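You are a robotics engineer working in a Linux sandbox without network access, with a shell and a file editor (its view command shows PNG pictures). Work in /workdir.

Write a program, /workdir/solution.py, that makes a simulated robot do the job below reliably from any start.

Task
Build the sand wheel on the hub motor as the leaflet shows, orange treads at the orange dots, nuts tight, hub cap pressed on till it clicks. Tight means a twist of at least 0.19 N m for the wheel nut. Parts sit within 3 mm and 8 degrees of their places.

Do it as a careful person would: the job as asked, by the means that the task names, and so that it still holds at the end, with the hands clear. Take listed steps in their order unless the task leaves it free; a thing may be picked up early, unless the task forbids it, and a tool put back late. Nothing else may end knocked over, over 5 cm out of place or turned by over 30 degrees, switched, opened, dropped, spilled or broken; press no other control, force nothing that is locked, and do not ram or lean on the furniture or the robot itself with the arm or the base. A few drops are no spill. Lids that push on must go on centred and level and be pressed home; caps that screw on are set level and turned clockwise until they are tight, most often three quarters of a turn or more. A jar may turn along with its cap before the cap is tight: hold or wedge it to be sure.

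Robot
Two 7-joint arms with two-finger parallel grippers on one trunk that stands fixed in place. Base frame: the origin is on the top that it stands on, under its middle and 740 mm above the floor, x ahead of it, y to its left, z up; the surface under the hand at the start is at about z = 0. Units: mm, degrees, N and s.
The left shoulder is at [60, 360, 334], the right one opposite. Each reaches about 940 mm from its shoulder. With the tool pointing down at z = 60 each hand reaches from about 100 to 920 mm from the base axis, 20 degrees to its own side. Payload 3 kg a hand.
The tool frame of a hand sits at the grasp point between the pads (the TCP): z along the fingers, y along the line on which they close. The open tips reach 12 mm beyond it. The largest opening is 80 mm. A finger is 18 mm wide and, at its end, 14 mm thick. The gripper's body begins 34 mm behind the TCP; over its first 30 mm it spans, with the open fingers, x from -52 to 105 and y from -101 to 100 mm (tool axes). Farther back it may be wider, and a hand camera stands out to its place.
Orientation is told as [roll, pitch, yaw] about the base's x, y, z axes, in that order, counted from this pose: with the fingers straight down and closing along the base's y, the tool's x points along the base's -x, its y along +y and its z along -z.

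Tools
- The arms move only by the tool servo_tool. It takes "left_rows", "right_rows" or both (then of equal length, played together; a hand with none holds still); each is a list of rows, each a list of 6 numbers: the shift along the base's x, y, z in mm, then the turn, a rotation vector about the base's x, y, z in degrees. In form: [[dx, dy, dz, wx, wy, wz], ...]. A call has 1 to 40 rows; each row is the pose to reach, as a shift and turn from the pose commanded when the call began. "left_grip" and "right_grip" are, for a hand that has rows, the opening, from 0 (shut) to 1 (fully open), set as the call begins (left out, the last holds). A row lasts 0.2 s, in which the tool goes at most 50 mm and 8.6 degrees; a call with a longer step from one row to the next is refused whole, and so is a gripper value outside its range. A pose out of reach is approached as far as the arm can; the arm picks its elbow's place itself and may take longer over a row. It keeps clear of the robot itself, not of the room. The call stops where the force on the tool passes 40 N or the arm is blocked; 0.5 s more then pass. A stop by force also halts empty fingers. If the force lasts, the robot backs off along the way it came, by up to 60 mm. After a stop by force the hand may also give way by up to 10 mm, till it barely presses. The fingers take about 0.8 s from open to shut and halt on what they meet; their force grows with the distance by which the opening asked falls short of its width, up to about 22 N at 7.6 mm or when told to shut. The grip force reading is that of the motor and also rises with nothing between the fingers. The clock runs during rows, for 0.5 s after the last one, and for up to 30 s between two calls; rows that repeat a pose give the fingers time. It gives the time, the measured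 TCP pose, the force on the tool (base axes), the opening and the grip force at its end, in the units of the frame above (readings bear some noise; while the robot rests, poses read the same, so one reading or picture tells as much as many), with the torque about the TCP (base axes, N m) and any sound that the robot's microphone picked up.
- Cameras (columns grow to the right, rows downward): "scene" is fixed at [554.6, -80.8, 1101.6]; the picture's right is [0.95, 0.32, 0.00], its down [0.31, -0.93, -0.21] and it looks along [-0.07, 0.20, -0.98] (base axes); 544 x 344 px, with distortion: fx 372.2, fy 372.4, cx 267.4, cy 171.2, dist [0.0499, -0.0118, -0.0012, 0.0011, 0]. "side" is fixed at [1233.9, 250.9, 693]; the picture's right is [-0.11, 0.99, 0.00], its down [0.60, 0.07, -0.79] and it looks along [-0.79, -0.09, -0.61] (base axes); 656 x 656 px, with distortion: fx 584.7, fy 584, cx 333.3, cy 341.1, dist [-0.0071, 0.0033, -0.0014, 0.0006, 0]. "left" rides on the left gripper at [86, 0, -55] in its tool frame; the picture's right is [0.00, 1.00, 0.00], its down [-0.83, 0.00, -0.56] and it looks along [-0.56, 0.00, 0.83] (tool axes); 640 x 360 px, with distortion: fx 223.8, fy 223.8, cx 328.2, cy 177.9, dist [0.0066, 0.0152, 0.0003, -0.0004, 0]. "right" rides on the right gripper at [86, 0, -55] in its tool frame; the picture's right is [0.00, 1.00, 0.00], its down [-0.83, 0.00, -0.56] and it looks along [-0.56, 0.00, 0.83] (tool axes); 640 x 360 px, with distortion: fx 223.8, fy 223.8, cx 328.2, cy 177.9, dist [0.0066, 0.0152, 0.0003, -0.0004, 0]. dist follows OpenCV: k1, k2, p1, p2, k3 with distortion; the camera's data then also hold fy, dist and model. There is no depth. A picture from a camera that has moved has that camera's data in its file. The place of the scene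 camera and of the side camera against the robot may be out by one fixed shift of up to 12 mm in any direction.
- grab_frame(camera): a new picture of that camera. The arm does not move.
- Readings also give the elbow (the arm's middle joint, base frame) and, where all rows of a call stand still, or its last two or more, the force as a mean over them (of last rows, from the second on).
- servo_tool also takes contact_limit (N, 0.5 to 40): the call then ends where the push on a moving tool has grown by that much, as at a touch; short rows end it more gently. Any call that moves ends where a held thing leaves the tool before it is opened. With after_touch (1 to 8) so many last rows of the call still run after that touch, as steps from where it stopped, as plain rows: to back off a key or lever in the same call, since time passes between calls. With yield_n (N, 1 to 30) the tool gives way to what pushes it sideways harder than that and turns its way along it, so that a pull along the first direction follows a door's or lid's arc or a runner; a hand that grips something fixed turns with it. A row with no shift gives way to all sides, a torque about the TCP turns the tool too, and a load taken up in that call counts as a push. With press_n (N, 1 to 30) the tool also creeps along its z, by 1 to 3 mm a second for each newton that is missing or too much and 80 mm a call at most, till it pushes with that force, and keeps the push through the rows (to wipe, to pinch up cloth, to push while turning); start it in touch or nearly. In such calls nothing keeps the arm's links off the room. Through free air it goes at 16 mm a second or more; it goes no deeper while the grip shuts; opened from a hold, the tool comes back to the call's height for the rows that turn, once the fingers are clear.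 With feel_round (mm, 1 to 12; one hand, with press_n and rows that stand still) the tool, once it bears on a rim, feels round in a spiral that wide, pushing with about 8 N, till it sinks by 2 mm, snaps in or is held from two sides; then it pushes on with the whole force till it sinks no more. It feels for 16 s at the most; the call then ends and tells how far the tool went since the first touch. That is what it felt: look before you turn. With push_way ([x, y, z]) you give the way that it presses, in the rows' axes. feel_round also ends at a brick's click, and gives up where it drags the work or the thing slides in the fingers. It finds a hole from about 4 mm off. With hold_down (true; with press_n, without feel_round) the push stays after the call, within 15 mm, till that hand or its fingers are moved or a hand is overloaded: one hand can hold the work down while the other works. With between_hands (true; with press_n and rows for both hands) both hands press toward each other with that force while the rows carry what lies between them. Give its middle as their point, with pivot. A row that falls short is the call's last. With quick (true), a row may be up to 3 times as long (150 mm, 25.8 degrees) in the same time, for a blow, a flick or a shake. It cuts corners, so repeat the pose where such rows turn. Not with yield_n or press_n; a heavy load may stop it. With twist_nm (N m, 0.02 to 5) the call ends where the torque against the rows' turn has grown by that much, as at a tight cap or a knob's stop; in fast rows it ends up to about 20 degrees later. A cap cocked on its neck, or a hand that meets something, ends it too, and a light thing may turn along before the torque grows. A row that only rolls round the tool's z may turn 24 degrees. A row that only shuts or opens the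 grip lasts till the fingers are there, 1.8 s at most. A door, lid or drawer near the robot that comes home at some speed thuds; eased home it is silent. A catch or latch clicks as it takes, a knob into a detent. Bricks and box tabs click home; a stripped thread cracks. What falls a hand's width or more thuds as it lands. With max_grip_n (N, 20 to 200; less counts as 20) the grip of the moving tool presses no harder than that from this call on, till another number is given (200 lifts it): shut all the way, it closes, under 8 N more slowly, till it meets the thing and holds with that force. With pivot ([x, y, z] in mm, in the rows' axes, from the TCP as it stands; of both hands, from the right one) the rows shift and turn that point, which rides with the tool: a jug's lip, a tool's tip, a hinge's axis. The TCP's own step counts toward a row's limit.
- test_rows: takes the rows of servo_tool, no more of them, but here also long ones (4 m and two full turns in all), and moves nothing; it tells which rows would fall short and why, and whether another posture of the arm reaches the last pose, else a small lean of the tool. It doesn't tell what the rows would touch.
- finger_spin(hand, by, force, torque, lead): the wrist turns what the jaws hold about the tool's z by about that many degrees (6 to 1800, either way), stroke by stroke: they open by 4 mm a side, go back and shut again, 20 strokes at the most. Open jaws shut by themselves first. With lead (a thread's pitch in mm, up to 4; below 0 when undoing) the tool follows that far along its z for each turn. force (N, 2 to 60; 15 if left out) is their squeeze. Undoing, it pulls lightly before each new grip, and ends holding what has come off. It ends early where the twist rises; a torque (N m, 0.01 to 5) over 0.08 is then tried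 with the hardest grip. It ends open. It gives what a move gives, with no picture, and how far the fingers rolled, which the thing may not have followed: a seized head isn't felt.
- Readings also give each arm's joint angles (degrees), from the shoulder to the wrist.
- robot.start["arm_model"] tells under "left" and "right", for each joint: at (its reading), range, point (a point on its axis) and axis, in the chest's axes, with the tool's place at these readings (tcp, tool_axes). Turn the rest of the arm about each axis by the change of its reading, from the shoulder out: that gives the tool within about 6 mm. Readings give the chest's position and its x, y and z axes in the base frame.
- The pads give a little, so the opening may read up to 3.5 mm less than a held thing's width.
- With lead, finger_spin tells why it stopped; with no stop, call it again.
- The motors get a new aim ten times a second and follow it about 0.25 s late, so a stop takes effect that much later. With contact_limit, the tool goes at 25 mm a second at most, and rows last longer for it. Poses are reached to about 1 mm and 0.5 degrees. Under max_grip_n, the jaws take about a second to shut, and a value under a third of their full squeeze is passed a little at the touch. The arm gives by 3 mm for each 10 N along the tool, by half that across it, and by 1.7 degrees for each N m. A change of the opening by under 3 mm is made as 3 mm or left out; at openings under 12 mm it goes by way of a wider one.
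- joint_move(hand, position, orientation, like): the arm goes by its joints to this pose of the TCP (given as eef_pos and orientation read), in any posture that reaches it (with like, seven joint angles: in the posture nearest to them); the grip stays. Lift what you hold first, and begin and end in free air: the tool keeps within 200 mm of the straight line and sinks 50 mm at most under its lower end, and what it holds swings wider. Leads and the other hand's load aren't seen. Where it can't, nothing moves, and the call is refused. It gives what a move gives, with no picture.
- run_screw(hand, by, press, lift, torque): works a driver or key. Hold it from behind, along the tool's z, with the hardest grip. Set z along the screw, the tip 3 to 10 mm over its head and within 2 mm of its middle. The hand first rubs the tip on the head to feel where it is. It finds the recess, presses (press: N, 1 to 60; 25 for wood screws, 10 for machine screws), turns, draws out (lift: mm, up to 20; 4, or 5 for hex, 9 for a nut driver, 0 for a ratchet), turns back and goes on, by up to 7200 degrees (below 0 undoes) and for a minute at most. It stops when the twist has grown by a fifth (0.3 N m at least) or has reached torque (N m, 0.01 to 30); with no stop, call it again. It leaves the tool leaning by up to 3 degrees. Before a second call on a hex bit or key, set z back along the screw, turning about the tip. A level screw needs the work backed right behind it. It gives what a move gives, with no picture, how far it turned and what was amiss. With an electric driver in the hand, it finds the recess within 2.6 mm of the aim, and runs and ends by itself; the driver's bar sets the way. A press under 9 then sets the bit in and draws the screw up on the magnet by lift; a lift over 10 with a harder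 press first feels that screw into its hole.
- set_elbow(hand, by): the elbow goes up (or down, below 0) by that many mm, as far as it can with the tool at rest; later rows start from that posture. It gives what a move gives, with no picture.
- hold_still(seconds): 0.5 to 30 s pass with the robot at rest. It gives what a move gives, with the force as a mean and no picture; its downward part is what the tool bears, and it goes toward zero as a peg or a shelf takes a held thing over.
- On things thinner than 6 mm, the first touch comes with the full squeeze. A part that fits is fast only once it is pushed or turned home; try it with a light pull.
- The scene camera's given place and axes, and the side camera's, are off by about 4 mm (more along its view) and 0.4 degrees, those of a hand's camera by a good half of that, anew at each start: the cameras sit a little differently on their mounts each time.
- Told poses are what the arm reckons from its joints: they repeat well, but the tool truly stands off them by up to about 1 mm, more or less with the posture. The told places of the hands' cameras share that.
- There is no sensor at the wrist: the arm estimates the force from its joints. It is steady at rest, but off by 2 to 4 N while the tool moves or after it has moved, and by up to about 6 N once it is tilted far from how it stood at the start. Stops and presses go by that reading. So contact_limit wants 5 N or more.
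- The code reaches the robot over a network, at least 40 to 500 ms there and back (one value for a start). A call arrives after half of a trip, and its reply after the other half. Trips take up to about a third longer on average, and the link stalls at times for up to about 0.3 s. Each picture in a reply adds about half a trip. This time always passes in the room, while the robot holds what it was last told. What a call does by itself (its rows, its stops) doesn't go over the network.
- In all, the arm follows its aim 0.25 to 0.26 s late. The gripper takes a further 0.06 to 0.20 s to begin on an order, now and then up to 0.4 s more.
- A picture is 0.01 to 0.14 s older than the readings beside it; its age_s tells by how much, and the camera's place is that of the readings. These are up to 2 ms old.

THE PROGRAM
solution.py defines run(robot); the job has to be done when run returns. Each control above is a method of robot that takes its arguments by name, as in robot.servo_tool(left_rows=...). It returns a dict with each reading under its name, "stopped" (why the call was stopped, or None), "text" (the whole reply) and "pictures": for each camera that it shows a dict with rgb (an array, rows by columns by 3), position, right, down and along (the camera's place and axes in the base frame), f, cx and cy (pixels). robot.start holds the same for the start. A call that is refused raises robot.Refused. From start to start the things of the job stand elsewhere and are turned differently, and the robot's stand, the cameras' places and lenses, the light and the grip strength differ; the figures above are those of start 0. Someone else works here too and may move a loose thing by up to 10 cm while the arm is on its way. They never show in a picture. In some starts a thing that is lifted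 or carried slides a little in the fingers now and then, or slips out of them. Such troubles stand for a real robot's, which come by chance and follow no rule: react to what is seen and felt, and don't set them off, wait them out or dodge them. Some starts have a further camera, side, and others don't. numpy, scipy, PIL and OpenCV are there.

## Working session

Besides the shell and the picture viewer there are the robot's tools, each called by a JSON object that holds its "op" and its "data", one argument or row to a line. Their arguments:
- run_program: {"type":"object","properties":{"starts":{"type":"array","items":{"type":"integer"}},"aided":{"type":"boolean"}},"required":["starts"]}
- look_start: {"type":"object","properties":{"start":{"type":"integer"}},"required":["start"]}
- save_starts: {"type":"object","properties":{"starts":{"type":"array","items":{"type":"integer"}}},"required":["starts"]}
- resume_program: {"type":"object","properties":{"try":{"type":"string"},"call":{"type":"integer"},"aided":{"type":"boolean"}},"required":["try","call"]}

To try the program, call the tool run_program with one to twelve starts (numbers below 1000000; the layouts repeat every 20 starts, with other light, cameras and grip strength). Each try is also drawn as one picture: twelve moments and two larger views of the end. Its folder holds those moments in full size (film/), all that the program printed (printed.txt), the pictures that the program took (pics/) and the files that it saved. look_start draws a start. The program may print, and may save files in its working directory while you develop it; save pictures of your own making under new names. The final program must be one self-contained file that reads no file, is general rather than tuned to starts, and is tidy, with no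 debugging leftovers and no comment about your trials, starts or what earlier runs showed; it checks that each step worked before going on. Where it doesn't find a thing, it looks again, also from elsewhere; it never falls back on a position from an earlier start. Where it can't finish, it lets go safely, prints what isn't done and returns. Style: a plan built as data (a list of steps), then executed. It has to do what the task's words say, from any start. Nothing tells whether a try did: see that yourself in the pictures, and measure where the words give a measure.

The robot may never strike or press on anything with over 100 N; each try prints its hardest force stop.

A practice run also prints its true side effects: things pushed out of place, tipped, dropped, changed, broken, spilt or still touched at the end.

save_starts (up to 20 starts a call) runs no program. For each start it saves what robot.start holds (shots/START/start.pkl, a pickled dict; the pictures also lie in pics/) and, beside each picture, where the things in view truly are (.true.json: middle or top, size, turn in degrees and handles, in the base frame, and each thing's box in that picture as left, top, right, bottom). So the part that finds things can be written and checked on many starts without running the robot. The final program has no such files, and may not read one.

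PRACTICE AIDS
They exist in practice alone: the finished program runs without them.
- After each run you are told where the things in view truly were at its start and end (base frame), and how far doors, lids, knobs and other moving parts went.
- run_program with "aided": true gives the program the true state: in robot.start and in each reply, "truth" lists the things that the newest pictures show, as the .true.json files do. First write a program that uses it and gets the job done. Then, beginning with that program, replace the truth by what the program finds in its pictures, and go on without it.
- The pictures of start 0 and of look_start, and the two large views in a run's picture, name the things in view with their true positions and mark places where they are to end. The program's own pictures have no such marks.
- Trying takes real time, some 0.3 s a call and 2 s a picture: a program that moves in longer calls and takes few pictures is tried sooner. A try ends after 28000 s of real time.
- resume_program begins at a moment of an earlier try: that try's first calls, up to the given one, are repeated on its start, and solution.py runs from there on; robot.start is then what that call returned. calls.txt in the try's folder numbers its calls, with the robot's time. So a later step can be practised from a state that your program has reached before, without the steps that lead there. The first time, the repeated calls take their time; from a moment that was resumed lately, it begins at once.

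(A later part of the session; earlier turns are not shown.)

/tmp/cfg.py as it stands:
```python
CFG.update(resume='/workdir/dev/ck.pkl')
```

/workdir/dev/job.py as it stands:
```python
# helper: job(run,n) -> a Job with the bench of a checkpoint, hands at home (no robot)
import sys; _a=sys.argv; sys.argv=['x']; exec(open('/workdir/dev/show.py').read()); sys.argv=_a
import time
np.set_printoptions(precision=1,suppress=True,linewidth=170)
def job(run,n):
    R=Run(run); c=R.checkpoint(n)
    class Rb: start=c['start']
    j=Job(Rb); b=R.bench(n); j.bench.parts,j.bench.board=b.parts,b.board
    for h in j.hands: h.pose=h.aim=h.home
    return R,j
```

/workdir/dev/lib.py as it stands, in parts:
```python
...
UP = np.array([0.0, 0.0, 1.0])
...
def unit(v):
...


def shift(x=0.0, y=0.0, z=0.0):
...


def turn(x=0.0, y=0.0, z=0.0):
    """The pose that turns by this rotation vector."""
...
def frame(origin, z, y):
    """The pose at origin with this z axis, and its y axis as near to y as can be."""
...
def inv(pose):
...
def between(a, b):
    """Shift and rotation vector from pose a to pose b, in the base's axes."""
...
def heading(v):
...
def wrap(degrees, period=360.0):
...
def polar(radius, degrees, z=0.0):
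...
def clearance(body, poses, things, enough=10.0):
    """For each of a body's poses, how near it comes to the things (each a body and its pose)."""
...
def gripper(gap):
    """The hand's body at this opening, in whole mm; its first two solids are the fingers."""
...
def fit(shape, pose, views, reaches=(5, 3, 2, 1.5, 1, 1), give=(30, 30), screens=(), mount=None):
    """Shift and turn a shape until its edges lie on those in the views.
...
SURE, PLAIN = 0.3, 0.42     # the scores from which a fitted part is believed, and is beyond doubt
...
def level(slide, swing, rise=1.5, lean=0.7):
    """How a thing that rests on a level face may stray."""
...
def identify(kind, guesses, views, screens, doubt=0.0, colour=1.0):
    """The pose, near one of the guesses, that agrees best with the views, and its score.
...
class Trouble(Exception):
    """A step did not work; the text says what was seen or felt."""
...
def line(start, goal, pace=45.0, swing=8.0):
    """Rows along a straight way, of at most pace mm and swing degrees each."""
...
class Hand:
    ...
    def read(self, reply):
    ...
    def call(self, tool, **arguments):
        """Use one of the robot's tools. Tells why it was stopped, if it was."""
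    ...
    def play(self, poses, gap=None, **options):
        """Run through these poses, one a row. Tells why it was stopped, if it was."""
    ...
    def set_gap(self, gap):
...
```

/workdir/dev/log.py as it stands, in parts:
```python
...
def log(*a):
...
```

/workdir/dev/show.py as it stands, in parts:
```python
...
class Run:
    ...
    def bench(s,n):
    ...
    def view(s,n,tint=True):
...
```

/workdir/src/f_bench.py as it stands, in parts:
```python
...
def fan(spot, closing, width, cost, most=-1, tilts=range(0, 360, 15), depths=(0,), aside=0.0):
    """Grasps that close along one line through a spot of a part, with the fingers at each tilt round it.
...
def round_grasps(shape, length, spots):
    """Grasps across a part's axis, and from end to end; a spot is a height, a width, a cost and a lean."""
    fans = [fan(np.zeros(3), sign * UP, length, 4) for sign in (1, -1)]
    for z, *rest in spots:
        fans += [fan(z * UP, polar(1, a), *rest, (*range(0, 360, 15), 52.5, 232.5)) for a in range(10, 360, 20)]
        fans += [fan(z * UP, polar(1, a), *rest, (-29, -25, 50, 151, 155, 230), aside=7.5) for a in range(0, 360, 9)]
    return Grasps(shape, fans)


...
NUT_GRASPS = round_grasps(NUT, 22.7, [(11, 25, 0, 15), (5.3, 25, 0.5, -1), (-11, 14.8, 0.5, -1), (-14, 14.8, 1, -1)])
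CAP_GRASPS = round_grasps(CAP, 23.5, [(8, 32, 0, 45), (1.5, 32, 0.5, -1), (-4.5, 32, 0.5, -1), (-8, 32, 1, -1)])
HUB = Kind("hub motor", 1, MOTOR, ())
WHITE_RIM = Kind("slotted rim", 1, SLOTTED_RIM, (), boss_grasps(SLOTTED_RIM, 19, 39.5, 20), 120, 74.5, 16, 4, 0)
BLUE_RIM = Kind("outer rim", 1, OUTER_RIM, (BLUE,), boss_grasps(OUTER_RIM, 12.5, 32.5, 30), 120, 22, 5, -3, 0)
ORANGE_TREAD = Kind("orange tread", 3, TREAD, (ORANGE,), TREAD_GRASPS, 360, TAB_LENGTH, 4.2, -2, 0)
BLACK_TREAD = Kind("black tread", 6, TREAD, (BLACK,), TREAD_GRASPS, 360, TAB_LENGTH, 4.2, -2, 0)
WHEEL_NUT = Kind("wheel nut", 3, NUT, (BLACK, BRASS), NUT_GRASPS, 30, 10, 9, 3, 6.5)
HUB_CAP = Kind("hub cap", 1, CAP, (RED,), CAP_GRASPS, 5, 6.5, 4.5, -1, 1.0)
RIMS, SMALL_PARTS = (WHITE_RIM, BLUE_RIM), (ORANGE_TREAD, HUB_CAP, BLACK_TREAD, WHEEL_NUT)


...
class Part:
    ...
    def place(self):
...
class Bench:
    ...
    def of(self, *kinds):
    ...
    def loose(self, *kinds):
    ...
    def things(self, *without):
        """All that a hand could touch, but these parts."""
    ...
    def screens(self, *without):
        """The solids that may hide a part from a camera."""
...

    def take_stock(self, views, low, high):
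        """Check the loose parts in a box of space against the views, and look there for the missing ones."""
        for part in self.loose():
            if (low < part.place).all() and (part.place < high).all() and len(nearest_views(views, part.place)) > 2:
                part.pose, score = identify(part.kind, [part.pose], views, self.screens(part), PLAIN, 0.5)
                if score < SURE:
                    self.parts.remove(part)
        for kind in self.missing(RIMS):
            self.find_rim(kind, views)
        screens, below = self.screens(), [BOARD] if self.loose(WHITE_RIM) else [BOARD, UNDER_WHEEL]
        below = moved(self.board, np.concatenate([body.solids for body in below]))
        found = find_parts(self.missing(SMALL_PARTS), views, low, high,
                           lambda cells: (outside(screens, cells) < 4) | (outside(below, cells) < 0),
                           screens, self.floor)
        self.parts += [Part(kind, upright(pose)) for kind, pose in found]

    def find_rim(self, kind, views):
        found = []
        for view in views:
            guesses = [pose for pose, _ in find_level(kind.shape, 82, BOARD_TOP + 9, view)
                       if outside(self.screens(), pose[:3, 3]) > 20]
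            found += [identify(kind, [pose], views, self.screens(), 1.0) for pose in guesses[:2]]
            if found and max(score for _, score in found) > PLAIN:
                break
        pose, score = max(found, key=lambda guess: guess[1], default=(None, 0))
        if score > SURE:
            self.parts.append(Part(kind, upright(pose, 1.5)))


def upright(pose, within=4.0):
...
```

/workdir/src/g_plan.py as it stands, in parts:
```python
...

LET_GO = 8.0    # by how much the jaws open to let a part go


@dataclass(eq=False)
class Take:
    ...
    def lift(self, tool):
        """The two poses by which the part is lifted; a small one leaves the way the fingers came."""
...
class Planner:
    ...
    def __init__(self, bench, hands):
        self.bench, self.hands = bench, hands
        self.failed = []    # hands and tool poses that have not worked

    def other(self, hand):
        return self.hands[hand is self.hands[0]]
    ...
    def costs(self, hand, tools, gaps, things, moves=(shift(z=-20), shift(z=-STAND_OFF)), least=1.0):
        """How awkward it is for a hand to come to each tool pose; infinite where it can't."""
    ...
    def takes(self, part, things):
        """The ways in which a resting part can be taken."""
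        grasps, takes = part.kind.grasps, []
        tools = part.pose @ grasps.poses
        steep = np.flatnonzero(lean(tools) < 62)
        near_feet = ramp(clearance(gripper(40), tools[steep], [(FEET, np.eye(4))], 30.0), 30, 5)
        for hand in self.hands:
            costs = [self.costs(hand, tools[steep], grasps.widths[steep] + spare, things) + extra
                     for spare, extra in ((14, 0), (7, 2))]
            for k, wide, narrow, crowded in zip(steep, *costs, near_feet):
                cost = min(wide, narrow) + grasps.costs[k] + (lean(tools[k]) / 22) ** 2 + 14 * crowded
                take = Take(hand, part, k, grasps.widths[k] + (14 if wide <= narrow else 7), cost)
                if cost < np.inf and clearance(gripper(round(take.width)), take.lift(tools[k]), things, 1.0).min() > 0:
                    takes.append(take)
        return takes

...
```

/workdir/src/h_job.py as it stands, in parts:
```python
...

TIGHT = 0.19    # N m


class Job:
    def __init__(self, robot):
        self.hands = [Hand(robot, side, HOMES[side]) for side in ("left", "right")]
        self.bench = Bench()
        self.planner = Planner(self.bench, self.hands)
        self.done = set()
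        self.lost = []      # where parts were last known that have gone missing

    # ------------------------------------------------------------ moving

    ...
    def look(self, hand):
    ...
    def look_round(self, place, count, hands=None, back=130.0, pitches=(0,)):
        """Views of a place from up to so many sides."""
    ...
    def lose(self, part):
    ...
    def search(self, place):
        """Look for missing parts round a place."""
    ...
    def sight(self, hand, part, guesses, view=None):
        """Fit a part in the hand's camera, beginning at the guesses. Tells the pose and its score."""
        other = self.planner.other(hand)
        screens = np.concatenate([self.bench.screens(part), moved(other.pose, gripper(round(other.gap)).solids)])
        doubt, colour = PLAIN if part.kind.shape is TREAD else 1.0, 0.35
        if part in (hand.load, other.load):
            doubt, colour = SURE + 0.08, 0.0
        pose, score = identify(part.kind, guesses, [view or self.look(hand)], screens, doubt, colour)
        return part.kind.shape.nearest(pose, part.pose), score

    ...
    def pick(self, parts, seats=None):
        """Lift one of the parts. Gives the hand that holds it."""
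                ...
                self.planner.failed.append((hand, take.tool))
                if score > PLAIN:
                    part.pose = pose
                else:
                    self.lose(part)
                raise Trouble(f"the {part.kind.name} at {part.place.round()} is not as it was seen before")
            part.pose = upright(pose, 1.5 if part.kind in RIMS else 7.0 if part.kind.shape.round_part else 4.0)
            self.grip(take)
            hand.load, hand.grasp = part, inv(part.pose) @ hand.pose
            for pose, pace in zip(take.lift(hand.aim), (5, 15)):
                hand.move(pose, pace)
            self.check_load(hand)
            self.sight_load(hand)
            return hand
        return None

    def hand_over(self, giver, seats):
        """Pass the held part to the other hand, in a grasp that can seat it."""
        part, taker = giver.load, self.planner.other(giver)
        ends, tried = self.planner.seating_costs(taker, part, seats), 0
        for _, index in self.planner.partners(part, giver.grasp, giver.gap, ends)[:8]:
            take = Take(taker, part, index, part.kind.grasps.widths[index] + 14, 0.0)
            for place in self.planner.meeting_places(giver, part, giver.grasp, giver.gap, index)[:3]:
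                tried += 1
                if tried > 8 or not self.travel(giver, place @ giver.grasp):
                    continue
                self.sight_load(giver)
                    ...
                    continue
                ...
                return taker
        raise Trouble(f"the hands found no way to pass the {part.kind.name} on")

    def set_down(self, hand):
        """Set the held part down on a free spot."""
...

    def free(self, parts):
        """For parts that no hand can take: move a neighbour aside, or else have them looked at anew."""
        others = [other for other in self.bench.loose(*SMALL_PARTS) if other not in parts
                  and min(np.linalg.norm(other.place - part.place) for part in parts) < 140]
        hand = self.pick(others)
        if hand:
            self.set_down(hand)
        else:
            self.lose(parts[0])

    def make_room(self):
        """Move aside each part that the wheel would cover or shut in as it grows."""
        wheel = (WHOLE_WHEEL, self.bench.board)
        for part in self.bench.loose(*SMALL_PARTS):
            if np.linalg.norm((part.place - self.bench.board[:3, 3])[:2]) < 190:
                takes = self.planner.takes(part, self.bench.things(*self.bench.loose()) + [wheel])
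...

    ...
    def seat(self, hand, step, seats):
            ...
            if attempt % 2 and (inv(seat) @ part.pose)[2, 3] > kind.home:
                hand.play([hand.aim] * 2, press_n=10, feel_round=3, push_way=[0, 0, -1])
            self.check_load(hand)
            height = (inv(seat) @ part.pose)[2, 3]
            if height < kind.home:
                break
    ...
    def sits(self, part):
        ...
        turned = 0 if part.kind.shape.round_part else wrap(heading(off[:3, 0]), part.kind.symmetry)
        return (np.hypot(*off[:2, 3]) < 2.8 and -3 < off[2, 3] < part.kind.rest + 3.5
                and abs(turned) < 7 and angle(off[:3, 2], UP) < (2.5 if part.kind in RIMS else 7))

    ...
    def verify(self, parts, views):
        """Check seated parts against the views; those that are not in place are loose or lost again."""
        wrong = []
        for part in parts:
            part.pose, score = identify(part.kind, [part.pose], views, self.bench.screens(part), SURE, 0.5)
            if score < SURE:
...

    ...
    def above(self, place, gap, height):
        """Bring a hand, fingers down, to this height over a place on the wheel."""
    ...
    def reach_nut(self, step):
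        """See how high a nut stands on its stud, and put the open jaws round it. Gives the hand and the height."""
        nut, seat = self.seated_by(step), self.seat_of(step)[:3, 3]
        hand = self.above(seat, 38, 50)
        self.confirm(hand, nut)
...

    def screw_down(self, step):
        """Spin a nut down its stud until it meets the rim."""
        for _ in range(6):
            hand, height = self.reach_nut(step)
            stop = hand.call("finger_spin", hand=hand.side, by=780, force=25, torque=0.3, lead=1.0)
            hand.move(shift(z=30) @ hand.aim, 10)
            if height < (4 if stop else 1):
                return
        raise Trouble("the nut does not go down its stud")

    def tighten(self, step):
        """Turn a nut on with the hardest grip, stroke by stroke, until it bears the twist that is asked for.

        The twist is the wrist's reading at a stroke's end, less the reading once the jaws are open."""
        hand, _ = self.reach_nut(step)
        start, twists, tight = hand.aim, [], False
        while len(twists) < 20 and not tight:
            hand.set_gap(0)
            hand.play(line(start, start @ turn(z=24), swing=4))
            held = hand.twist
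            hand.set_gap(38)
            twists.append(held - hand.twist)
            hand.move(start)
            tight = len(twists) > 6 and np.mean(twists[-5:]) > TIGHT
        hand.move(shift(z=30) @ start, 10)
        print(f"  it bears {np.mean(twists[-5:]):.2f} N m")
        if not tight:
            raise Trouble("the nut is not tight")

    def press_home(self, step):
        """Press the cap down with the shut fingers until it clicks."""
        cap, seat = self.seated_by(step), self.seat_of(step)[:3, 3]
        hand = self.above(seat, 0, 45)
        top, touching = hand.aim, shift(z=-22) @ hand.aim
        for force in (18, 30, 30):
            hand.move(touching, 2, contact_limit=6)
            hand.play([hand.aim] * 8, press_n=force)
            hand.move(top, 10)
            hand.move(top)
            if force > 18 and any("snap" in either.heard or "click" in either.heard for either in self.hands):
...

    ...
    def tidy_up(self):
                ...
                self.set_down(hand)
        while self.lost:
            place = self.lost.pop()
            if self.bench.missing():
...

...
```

```bash
cd /workdir; cp -r src /tmp/src_031; cat dev/ed.py; cat > /tmp/e2.py <<'E'
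import sys; sys.path.insert(0,'/workdir/dev')
from ed import sub
H='h_job'
s=open('/workdir/src/h_job.py').read()
a=s.index("    def screw_down(self, step):"); b=s.index("    def press_home(self, step):")
s=s[:a]+'''    def screw_down(self, step):
        """Spin a nut down its stud until it meets the rim."""
        nearly = 0
        for _ in range(6):
            hand, height = self.reach_nut(step)
            stop = hand.call("finger_spin", hand=hand.side, by=780, force=25, torque=0.3, lead=1.0)
            hand.move(shift(z=30) @ hand.aim, 10)
            nearly += height < 3
            if nearly == 2 or (stop and height < 4):
                return
        raise Trouble("the nut does not go down its stud")

    def tighten(self, step):
        """Turn a nut on with the hardest grip until the fingers slip, and test that it bears the twist asked for.

        Where they slip early, long and slow strokes work the nut on a little further."""
        hand, _ = self.reach_nut(step)
        start = hand.aim

        def stroke(degrees, swing, **options):
            hand.set_gap(0)
            stop = hand.play(line(start, start @ turn(z=degrees), swing=swing), **options)
            held = hand.twist
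            hand.set_gap(NUT_GAP)
            twist = held - hand.twist
            hand.move(start)
            return twist, bool(stop)

        twists = [stroke(24, 4)[0] for _ in range(7)]
        if np.mean(twists[2:]) < TIGHT + 0.03:
            for _ in range(4):
                stroke(72, 1)
        borne = sum(stroke(24, 2, twist_nm=TIGHT)[1] for _ in range(3))
        stroke(24, 4)
        hand.move(shift(z=30) @ start, 10)
        if borne < 2:
            raise Trouble(f"the nut does not yet bear {TIGHT} N m")

'''+s[b:]
def r(old,new):
    global s
    assert s.count(old)==1,(old,s.count(old)); s=s.replace(old,new)
r('''TIGHT = 0.19    # N m
''','''TIGHT = 0.19    # N m
NUT_GAP = 38    # the opening with which the jaws go round a nut on the wheel
''')
s=s.replace("self.above(seat, 38, 50)","self.above(seat, NUT_GAP, 50)")
r('''        self.lost = []      # where parts were last known that have gone missing
''','''        self.lost = []          # where parts were last known that have gone missing
        self.shaken = False     # whether the board may have been pushed
''')
r('''        pose, score = identify(part.kind, guesses, [view or self.look(hand)], screens, doubt, colour)
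''','''        view = view or self.look(hand)
        pose, score = identify(part.kind, guesses, [view], screens, doubt, colour)
        if part.kind in DARK_PARTS:     # they look a little larger, and so nearer, than they are
            pose = shift(*(0.008 * (pose[:3, 3] - view.eye))) @ pose
''')
r('''        if score > SURE:
            part.pose, hand.grasp = pose, inv(pose) @ hand.pose
        return view
''','''        slid, ray = pose[:3, 3] - part.place, unit(part.place - view.eye)
        if np.linalg.norm(np.cross(slid, ray)) < 2.5:     # one picture tells the distance only roughly
            pose = shift(*(-0.5 * (slid @ ray) * ray)) @ pose
        if score > SURE:
            part.pose, hand.grasp = pose, inv(pose) @ hand.pose
        return view
''')
r("np.hypot(*off[:2, 3]) < 2.8","np.hypot(*off[:2, 3]) < 5")
r('''                hand.play([hand.aim] * 2, press_n=10, feel_round=3, push_way=[0, 0, -1])
''','''                hand.play([hand.aim] * 2, press_n=10, feel_round=3, push_way=[0, 0, -1])
                self.shaken = True
''')
r('''        wrong = []
        for part in parts:
''','''        self.bench.follow_board(views, parts)
        wrong = []
        for part in parts:
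''')
r('''        while self.lost:
''','''        if self.shaken:
            self.bench.follow_board(self.look_round(self.bench.of(HUB)[0].place + 40 * UP, 4, back=130))
            self.shaken = False
        while self.lost:
''')
a=s.index("    def free(self, parts):"); b=s.index("    def make_room(self):")
s=s[:a]+'''    def free(self, parts):
        """For parts that no hand can take: move a neighbour aside, or else look anew and let the fingers go closer."""
        def helps(*without):
            return any(self.planner.takes(part, self.bench.things(part, *without)) for part in parts)

        near = [other for other in self.bench.loose(*SMALL_PARTS) if other not in parts
                and min(np.linalg.norm(other.place - part.place) for part in parts) < 140]
        hand = self.pick([other for other in near if helps(other)] or (near if helps(*near) else []))
        if hand:
            self.set_down(hand)
        else:
            self.planner.leeway = -1.5
            self.lose(parts[0])

'''+s[b:]
r('''            hand.load, hand.grasp = part, inv(part.pose) @ hand.pose
            for pose''','''            hand.load, hand.grasp, self.planner.leeway = part, inv(part.pose) @ hand.pose, LEEWAY
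            for pose''')
r('''raise Trouble(f"the hands found no way to pass the {part.kind.name} on")''','''raise Trouble(f"the {part.kind.name} can't be passed on as it is held; it has to be set down and taken anew")''')
open('/workdir/src/h_job.py','w').write(s)

s=open('/workdir/src/g_plan.py').read()
r('''LET_GO = 8.0    # by how much the jaws open to let a part go
''','''LET_GO = 8.0    # by how much the jaws open to let a part go
LEEWAY = 1.0    # the room that the fingers keep from other things as they come to a part
''')
r('''        self.failed = []    # hands and tool poses that have not worked
''','''        self.failed = []    # hands and tool poses that have not worked
        self.leeway = LEEWAY
''')
r('''        grasps, takes = part.kind.grasps, []
''','''        grasps, takes, axis = part.kind.grasps, [], part.pose[:3, 2]
        if part.kind.shape.round_part and abs(axis[2]) < 0.87:      # on its side, one line of its grasps is made level
            part.pose = frame(part.place, axis, np.cross(UP, axis))
''')
r('''            costs = [self.costs(hand, tools[steep], grasps.widths[steep] + spare, things) + extra
''','''            costs = [self.costs(hand, tools[steep], grasps.widths[steep] + spare, things, least=self.leeway) + extra
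''')
r('''                if cost < np.inf and clearance(gripper(round(take.width)), take.lift(tools[k]), things, 1.0).min() > 0:
''','''                if cost < np.inf and clearance(
                        gripper(round(take.width)), take.lift(tools[k]), things, 1.0).min() > self.leeway - 1:
''')
open('/workdir/src/g_plan.py','w').write(s)

s=open('/workdir/src/f_bench.py').read()
r('''    fans = [fan(np.zeros(3), sign * UP, length, 4) for sign in (1, -1)]
    for z, *rest in spots:
''','''    fans = [fan(np.zeros(3), sign * UP, length, 4, depths=(0, 3)) for sign in (1, -1)]
    for z, *rest in spots:
        fans += [fan(z * UP, polar(1, a), *rest[:2], depths=(3,)) for a in (90, 270)]
''')
r('''RIMS, SMALL_PARTS = (WHITE_RIM, BLUE_RIM), (ORANGE_TREAD, HUB_CAP, BLACK_TREAD, WHEEL_NUT)
''','''RIMS, DARK_PARTS = (WHITE_RIM, BLUE_RIM), (HUB_CAP, BLACK_TREAD, WHEEL_NUT)
SMALL_PARTS = (ORANGE_TREAD, *DARK_PARTS)
''')
r('''    def take_stock(self''','''    def follow_board(self, views, doubted=()):
        """The board lies loose on the table. If the views show the wheel elsewhere, move all that is built with it."""
        built = [part for part in self.parts if part.step]
        top = max((part for part in self.of(HUB, *RIMS) if part in built and part not in doubted),
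                  key=lambda part: part.place[2])
        pose, score = fit(top.kind.shape, top.pose, views, give=level(5, 4), screens=self.screens(top))
        slid, turned = (pose - top.pose)[:2, 3], wrap(heading(pose[:3, 0]) - heading(top.pose[:3, 0]))
        if score > SURE and (np.linalg.norm(slid) > 1.5 or abs(turned) > 1.2):
            move = shift(*(top.place[:2] + slid)) @ turn(z=turned) @ shift(*-top.place[:2])
            self.board = move @ self.board
            for part in built:
                part.pose = move @ part.pose

    def take_stock(self''')
open('/workdir/src/f_bench.py','w').write(s)
E
python3 /tmp/e2.py; bash dev/build.sh; cat > /tmp/t.py <<'E'
exec(open('/workdir/dev/job.py').read())
R,j=job('031_start99',657); nut=j.bench.loose(WHEEL_NUT)[0]
T=j.planner.takes(nut,j.bench.things(nut)); print(len(T),sorted(round(t.cost,1) for t in T)[:8],len(NUT_GRASPS.poses),len(CAP_GRASPS.poses))
import re
# follow_board on real views
for run in ('031_start98','031_start83','031_start87','031_start89','031_start96'):
    R=Run(run); L=open(R.dir+'/log.txt').read()
    a=int(re.search(r'(\d+) +\d+ check the treads',L)[1]); b=int(re.search(r'(\d+) +\d+ put the outer rim',L)[1])
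    sets=[[n for n in R.meta if a<n<=b]]+([[n for n in R.meta if 707<n<=716],[n for n in R.meta if 839<n<=848]] if '98' in run else [])
    for ns in sets:
        V=[R.view(n) for n in ns]; B=R.bench(ns[0]); top=max((p for p in B.of(HUB,*RIMS) if p.step),key=lambda p:p.place[2])
        pose,sc=fit(top.kind.shape,top.pose,V,give=level(5,4),screens=B.screens(top)); t=[t for v in V for t in v.truth if t['name']==top.kind.name][0]
        h0=B.of(HUB)[0].place.copy(); B.follow_board(V)
        print(run,ns,top.kind.name,round(sc,2),between(top.pose,pose),pose[:2,3],t['centre'][:2],t['yaw'],round(heading(pose[:3,0]),1),'hub',h0[:2],B.of(HUB)[0].place[:2])
E
python3 /tmp/t.py
```

```text
def sub(f,a,b,n=1):
    p='/workdir/'+f; s=open(p).read(); assert s.count(a)>=1,(f,a); assert n==0 or s.count(a)==n,(f,a,s.count(a)); open(p,'w').write(s.replace(a,b))
31 [np.float64(3.6), np.float64(3.9), np.float64(4.1), np.float64(5.5), np.float64(5.6), np.float64(5.6), np.float64(5.6), np.float64(6.0)] 2228 3120
031_start98 [443, 446, 449, 452] slotted rim 0.61 [-0.3 -0.   0.1 -0.2 -0.   0.2] [450.1  10.4] [450.0, 10.0] -180.0 90.3 hub [450.1  10.4] [450.1  10.4]
031_start98 [710, 713, 716] outer rim 0.55 [ 0.   0.   0.1 -0.  -0.3  0. ] [449.3   8.5] [449.0, 9.0] 179.0 89.7 hub [450.1  10.4] [448.9   9.2]
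031_start98 [842, 845, 848] outer rim 0.54 [ 0.   0.  -0.  -0.  -0.2  0. ] [453.3  11.6] [453.0, 12.0] -178.0 92.4 hub [450.1  10.4] [452.9  12.4]
031_start83 [423, 426, 429, 432] slotted rim 0.66 [ 0.7  0.2  0.4 -0.2  0.1 -0.8] [450.5  10.4] [450.0, 10.0] -61.0 -150.7 hub [449.9  10.1] [449.9  10.1]
031_start87 [462, 465, 468, 471] slotted rim 0.66 [ 0.8  0.6  0.3  0.   0.1 -0.6] [450.3  10.7] [450.0, 11.0] -60.0 -150.6 hub [449.9  10.1] [449.9  10.1]
031_start89 [439, 442, 445, 448] slotted rim 0.62 [-0.7  0.5  0.4  0.1  0.2 -1.1] [450.3  10.6] [450.0, 10.0] 59.0 -151.2 hub [450.3  10.3] [450.3  10.3]
031_start96 [383, 386, 389, 392] slotted rim 0.58 [-0.1  0.   0.1 -0.4 -0.1 -0.8] [500.   10.2] [500.0, 10.0] -61.0 -150.8 hub [499.8  10.1] [499.8  10.1]
```

```bash
cd /workdir; ls; ls src dev; wc -l src/* solution.py; cat dev/build.sh; cat dev/mk.sh; ls runs | tail -20
```

```text
__pycache__
dev
pics
runs
shots
solution.py
src
start0
view
dev:
base.py
build.sh
ck.pkl
crop.py
ctx.sh
d2.py
d3.py
dbg.py
devtools.py
ed.py
edge.py
ev.py
ev2.py
ev2r.py
f1.py
f2.py
f2.sh
f3.py
f4.py
f5.py
fake.py
job.py
lay0.pkl
lay1.pkl
lay10.pkl
lay11.pkl
lay12.pkl
lay13.pkl
lay14.pkl
lay15.pkl
lay16.pkl
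lay17.pkl
lay18.pkl
lay19.pkl
lay2.pkl
lay3.pkl
lay4.pkl
lay5.pkl
lay6.pkl
lay7.pkl
lay8.pkl
lay9.pkl
lib.py
log.py
m1.py
m2.py
m3.py
m4.py
meas.py
mk.sh
mkck.py
mklay.py
mont.py
nf.py
nuts.py
ov.py
rect.py
scan.py
scan2.py
scan3.py
scan4.py
show.py
src_old
state0.pkl
t1.py
t2.py
t3.py
t4.py
t5.py
t6.py
t7.py
t8.py
t9.py
t9b.py
trk.py

src:
a_geom.py
b_shapes.py
c_view.py
d_find.py
e_arm.py
f_bench.py
g_plan.py
h_job.py
z_run.py
   107 src/a_geom.py
   262 src/b_shapes.py
   135 src/c_view.py
   258 src/d_find.py
   197 src/e_arm.py
   217 src/f_bench.py
   236 src/g_plan.py
   524 src/h_job.py
    76 src/z_run.py
  2012 solution.py
  4024 total
#!/bin/bash
# build.sh [extra.py ...] : solution.py = src (+ dev appendices)
cd /workdir; cat src/[a-z]_*.py > dev/lib.py
cat dev/lib.py "$@" > solution.py
#!/bin/bash
# mk.sh "stop='..',troubles=3" : dev build
cd /workdir; echo "CFG.update($1)" > /tmp/cfg.py; echo "import os; os.environ['OPENBLAS_NUM_THREADS']=os.environ['OMP_NUM_THREADS']='1'" > /tmp/head.py
cat src/[a-z]_*.py > dev/lib.py; cat /tmp/head.py dev/lib.py dev/log.py /tmp/cfg.py > solution.py; python3 -m py_compile solution.py
028_start78
028_start79
029_start74
030_start74
031_start83
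031_start84
031_start85
031_start87
031_start88
031_start89
031_start91
031_start94
031_start96
031_start97
031_start98
031_start99
032_start83
033_start83
034_start83
035_start83
```

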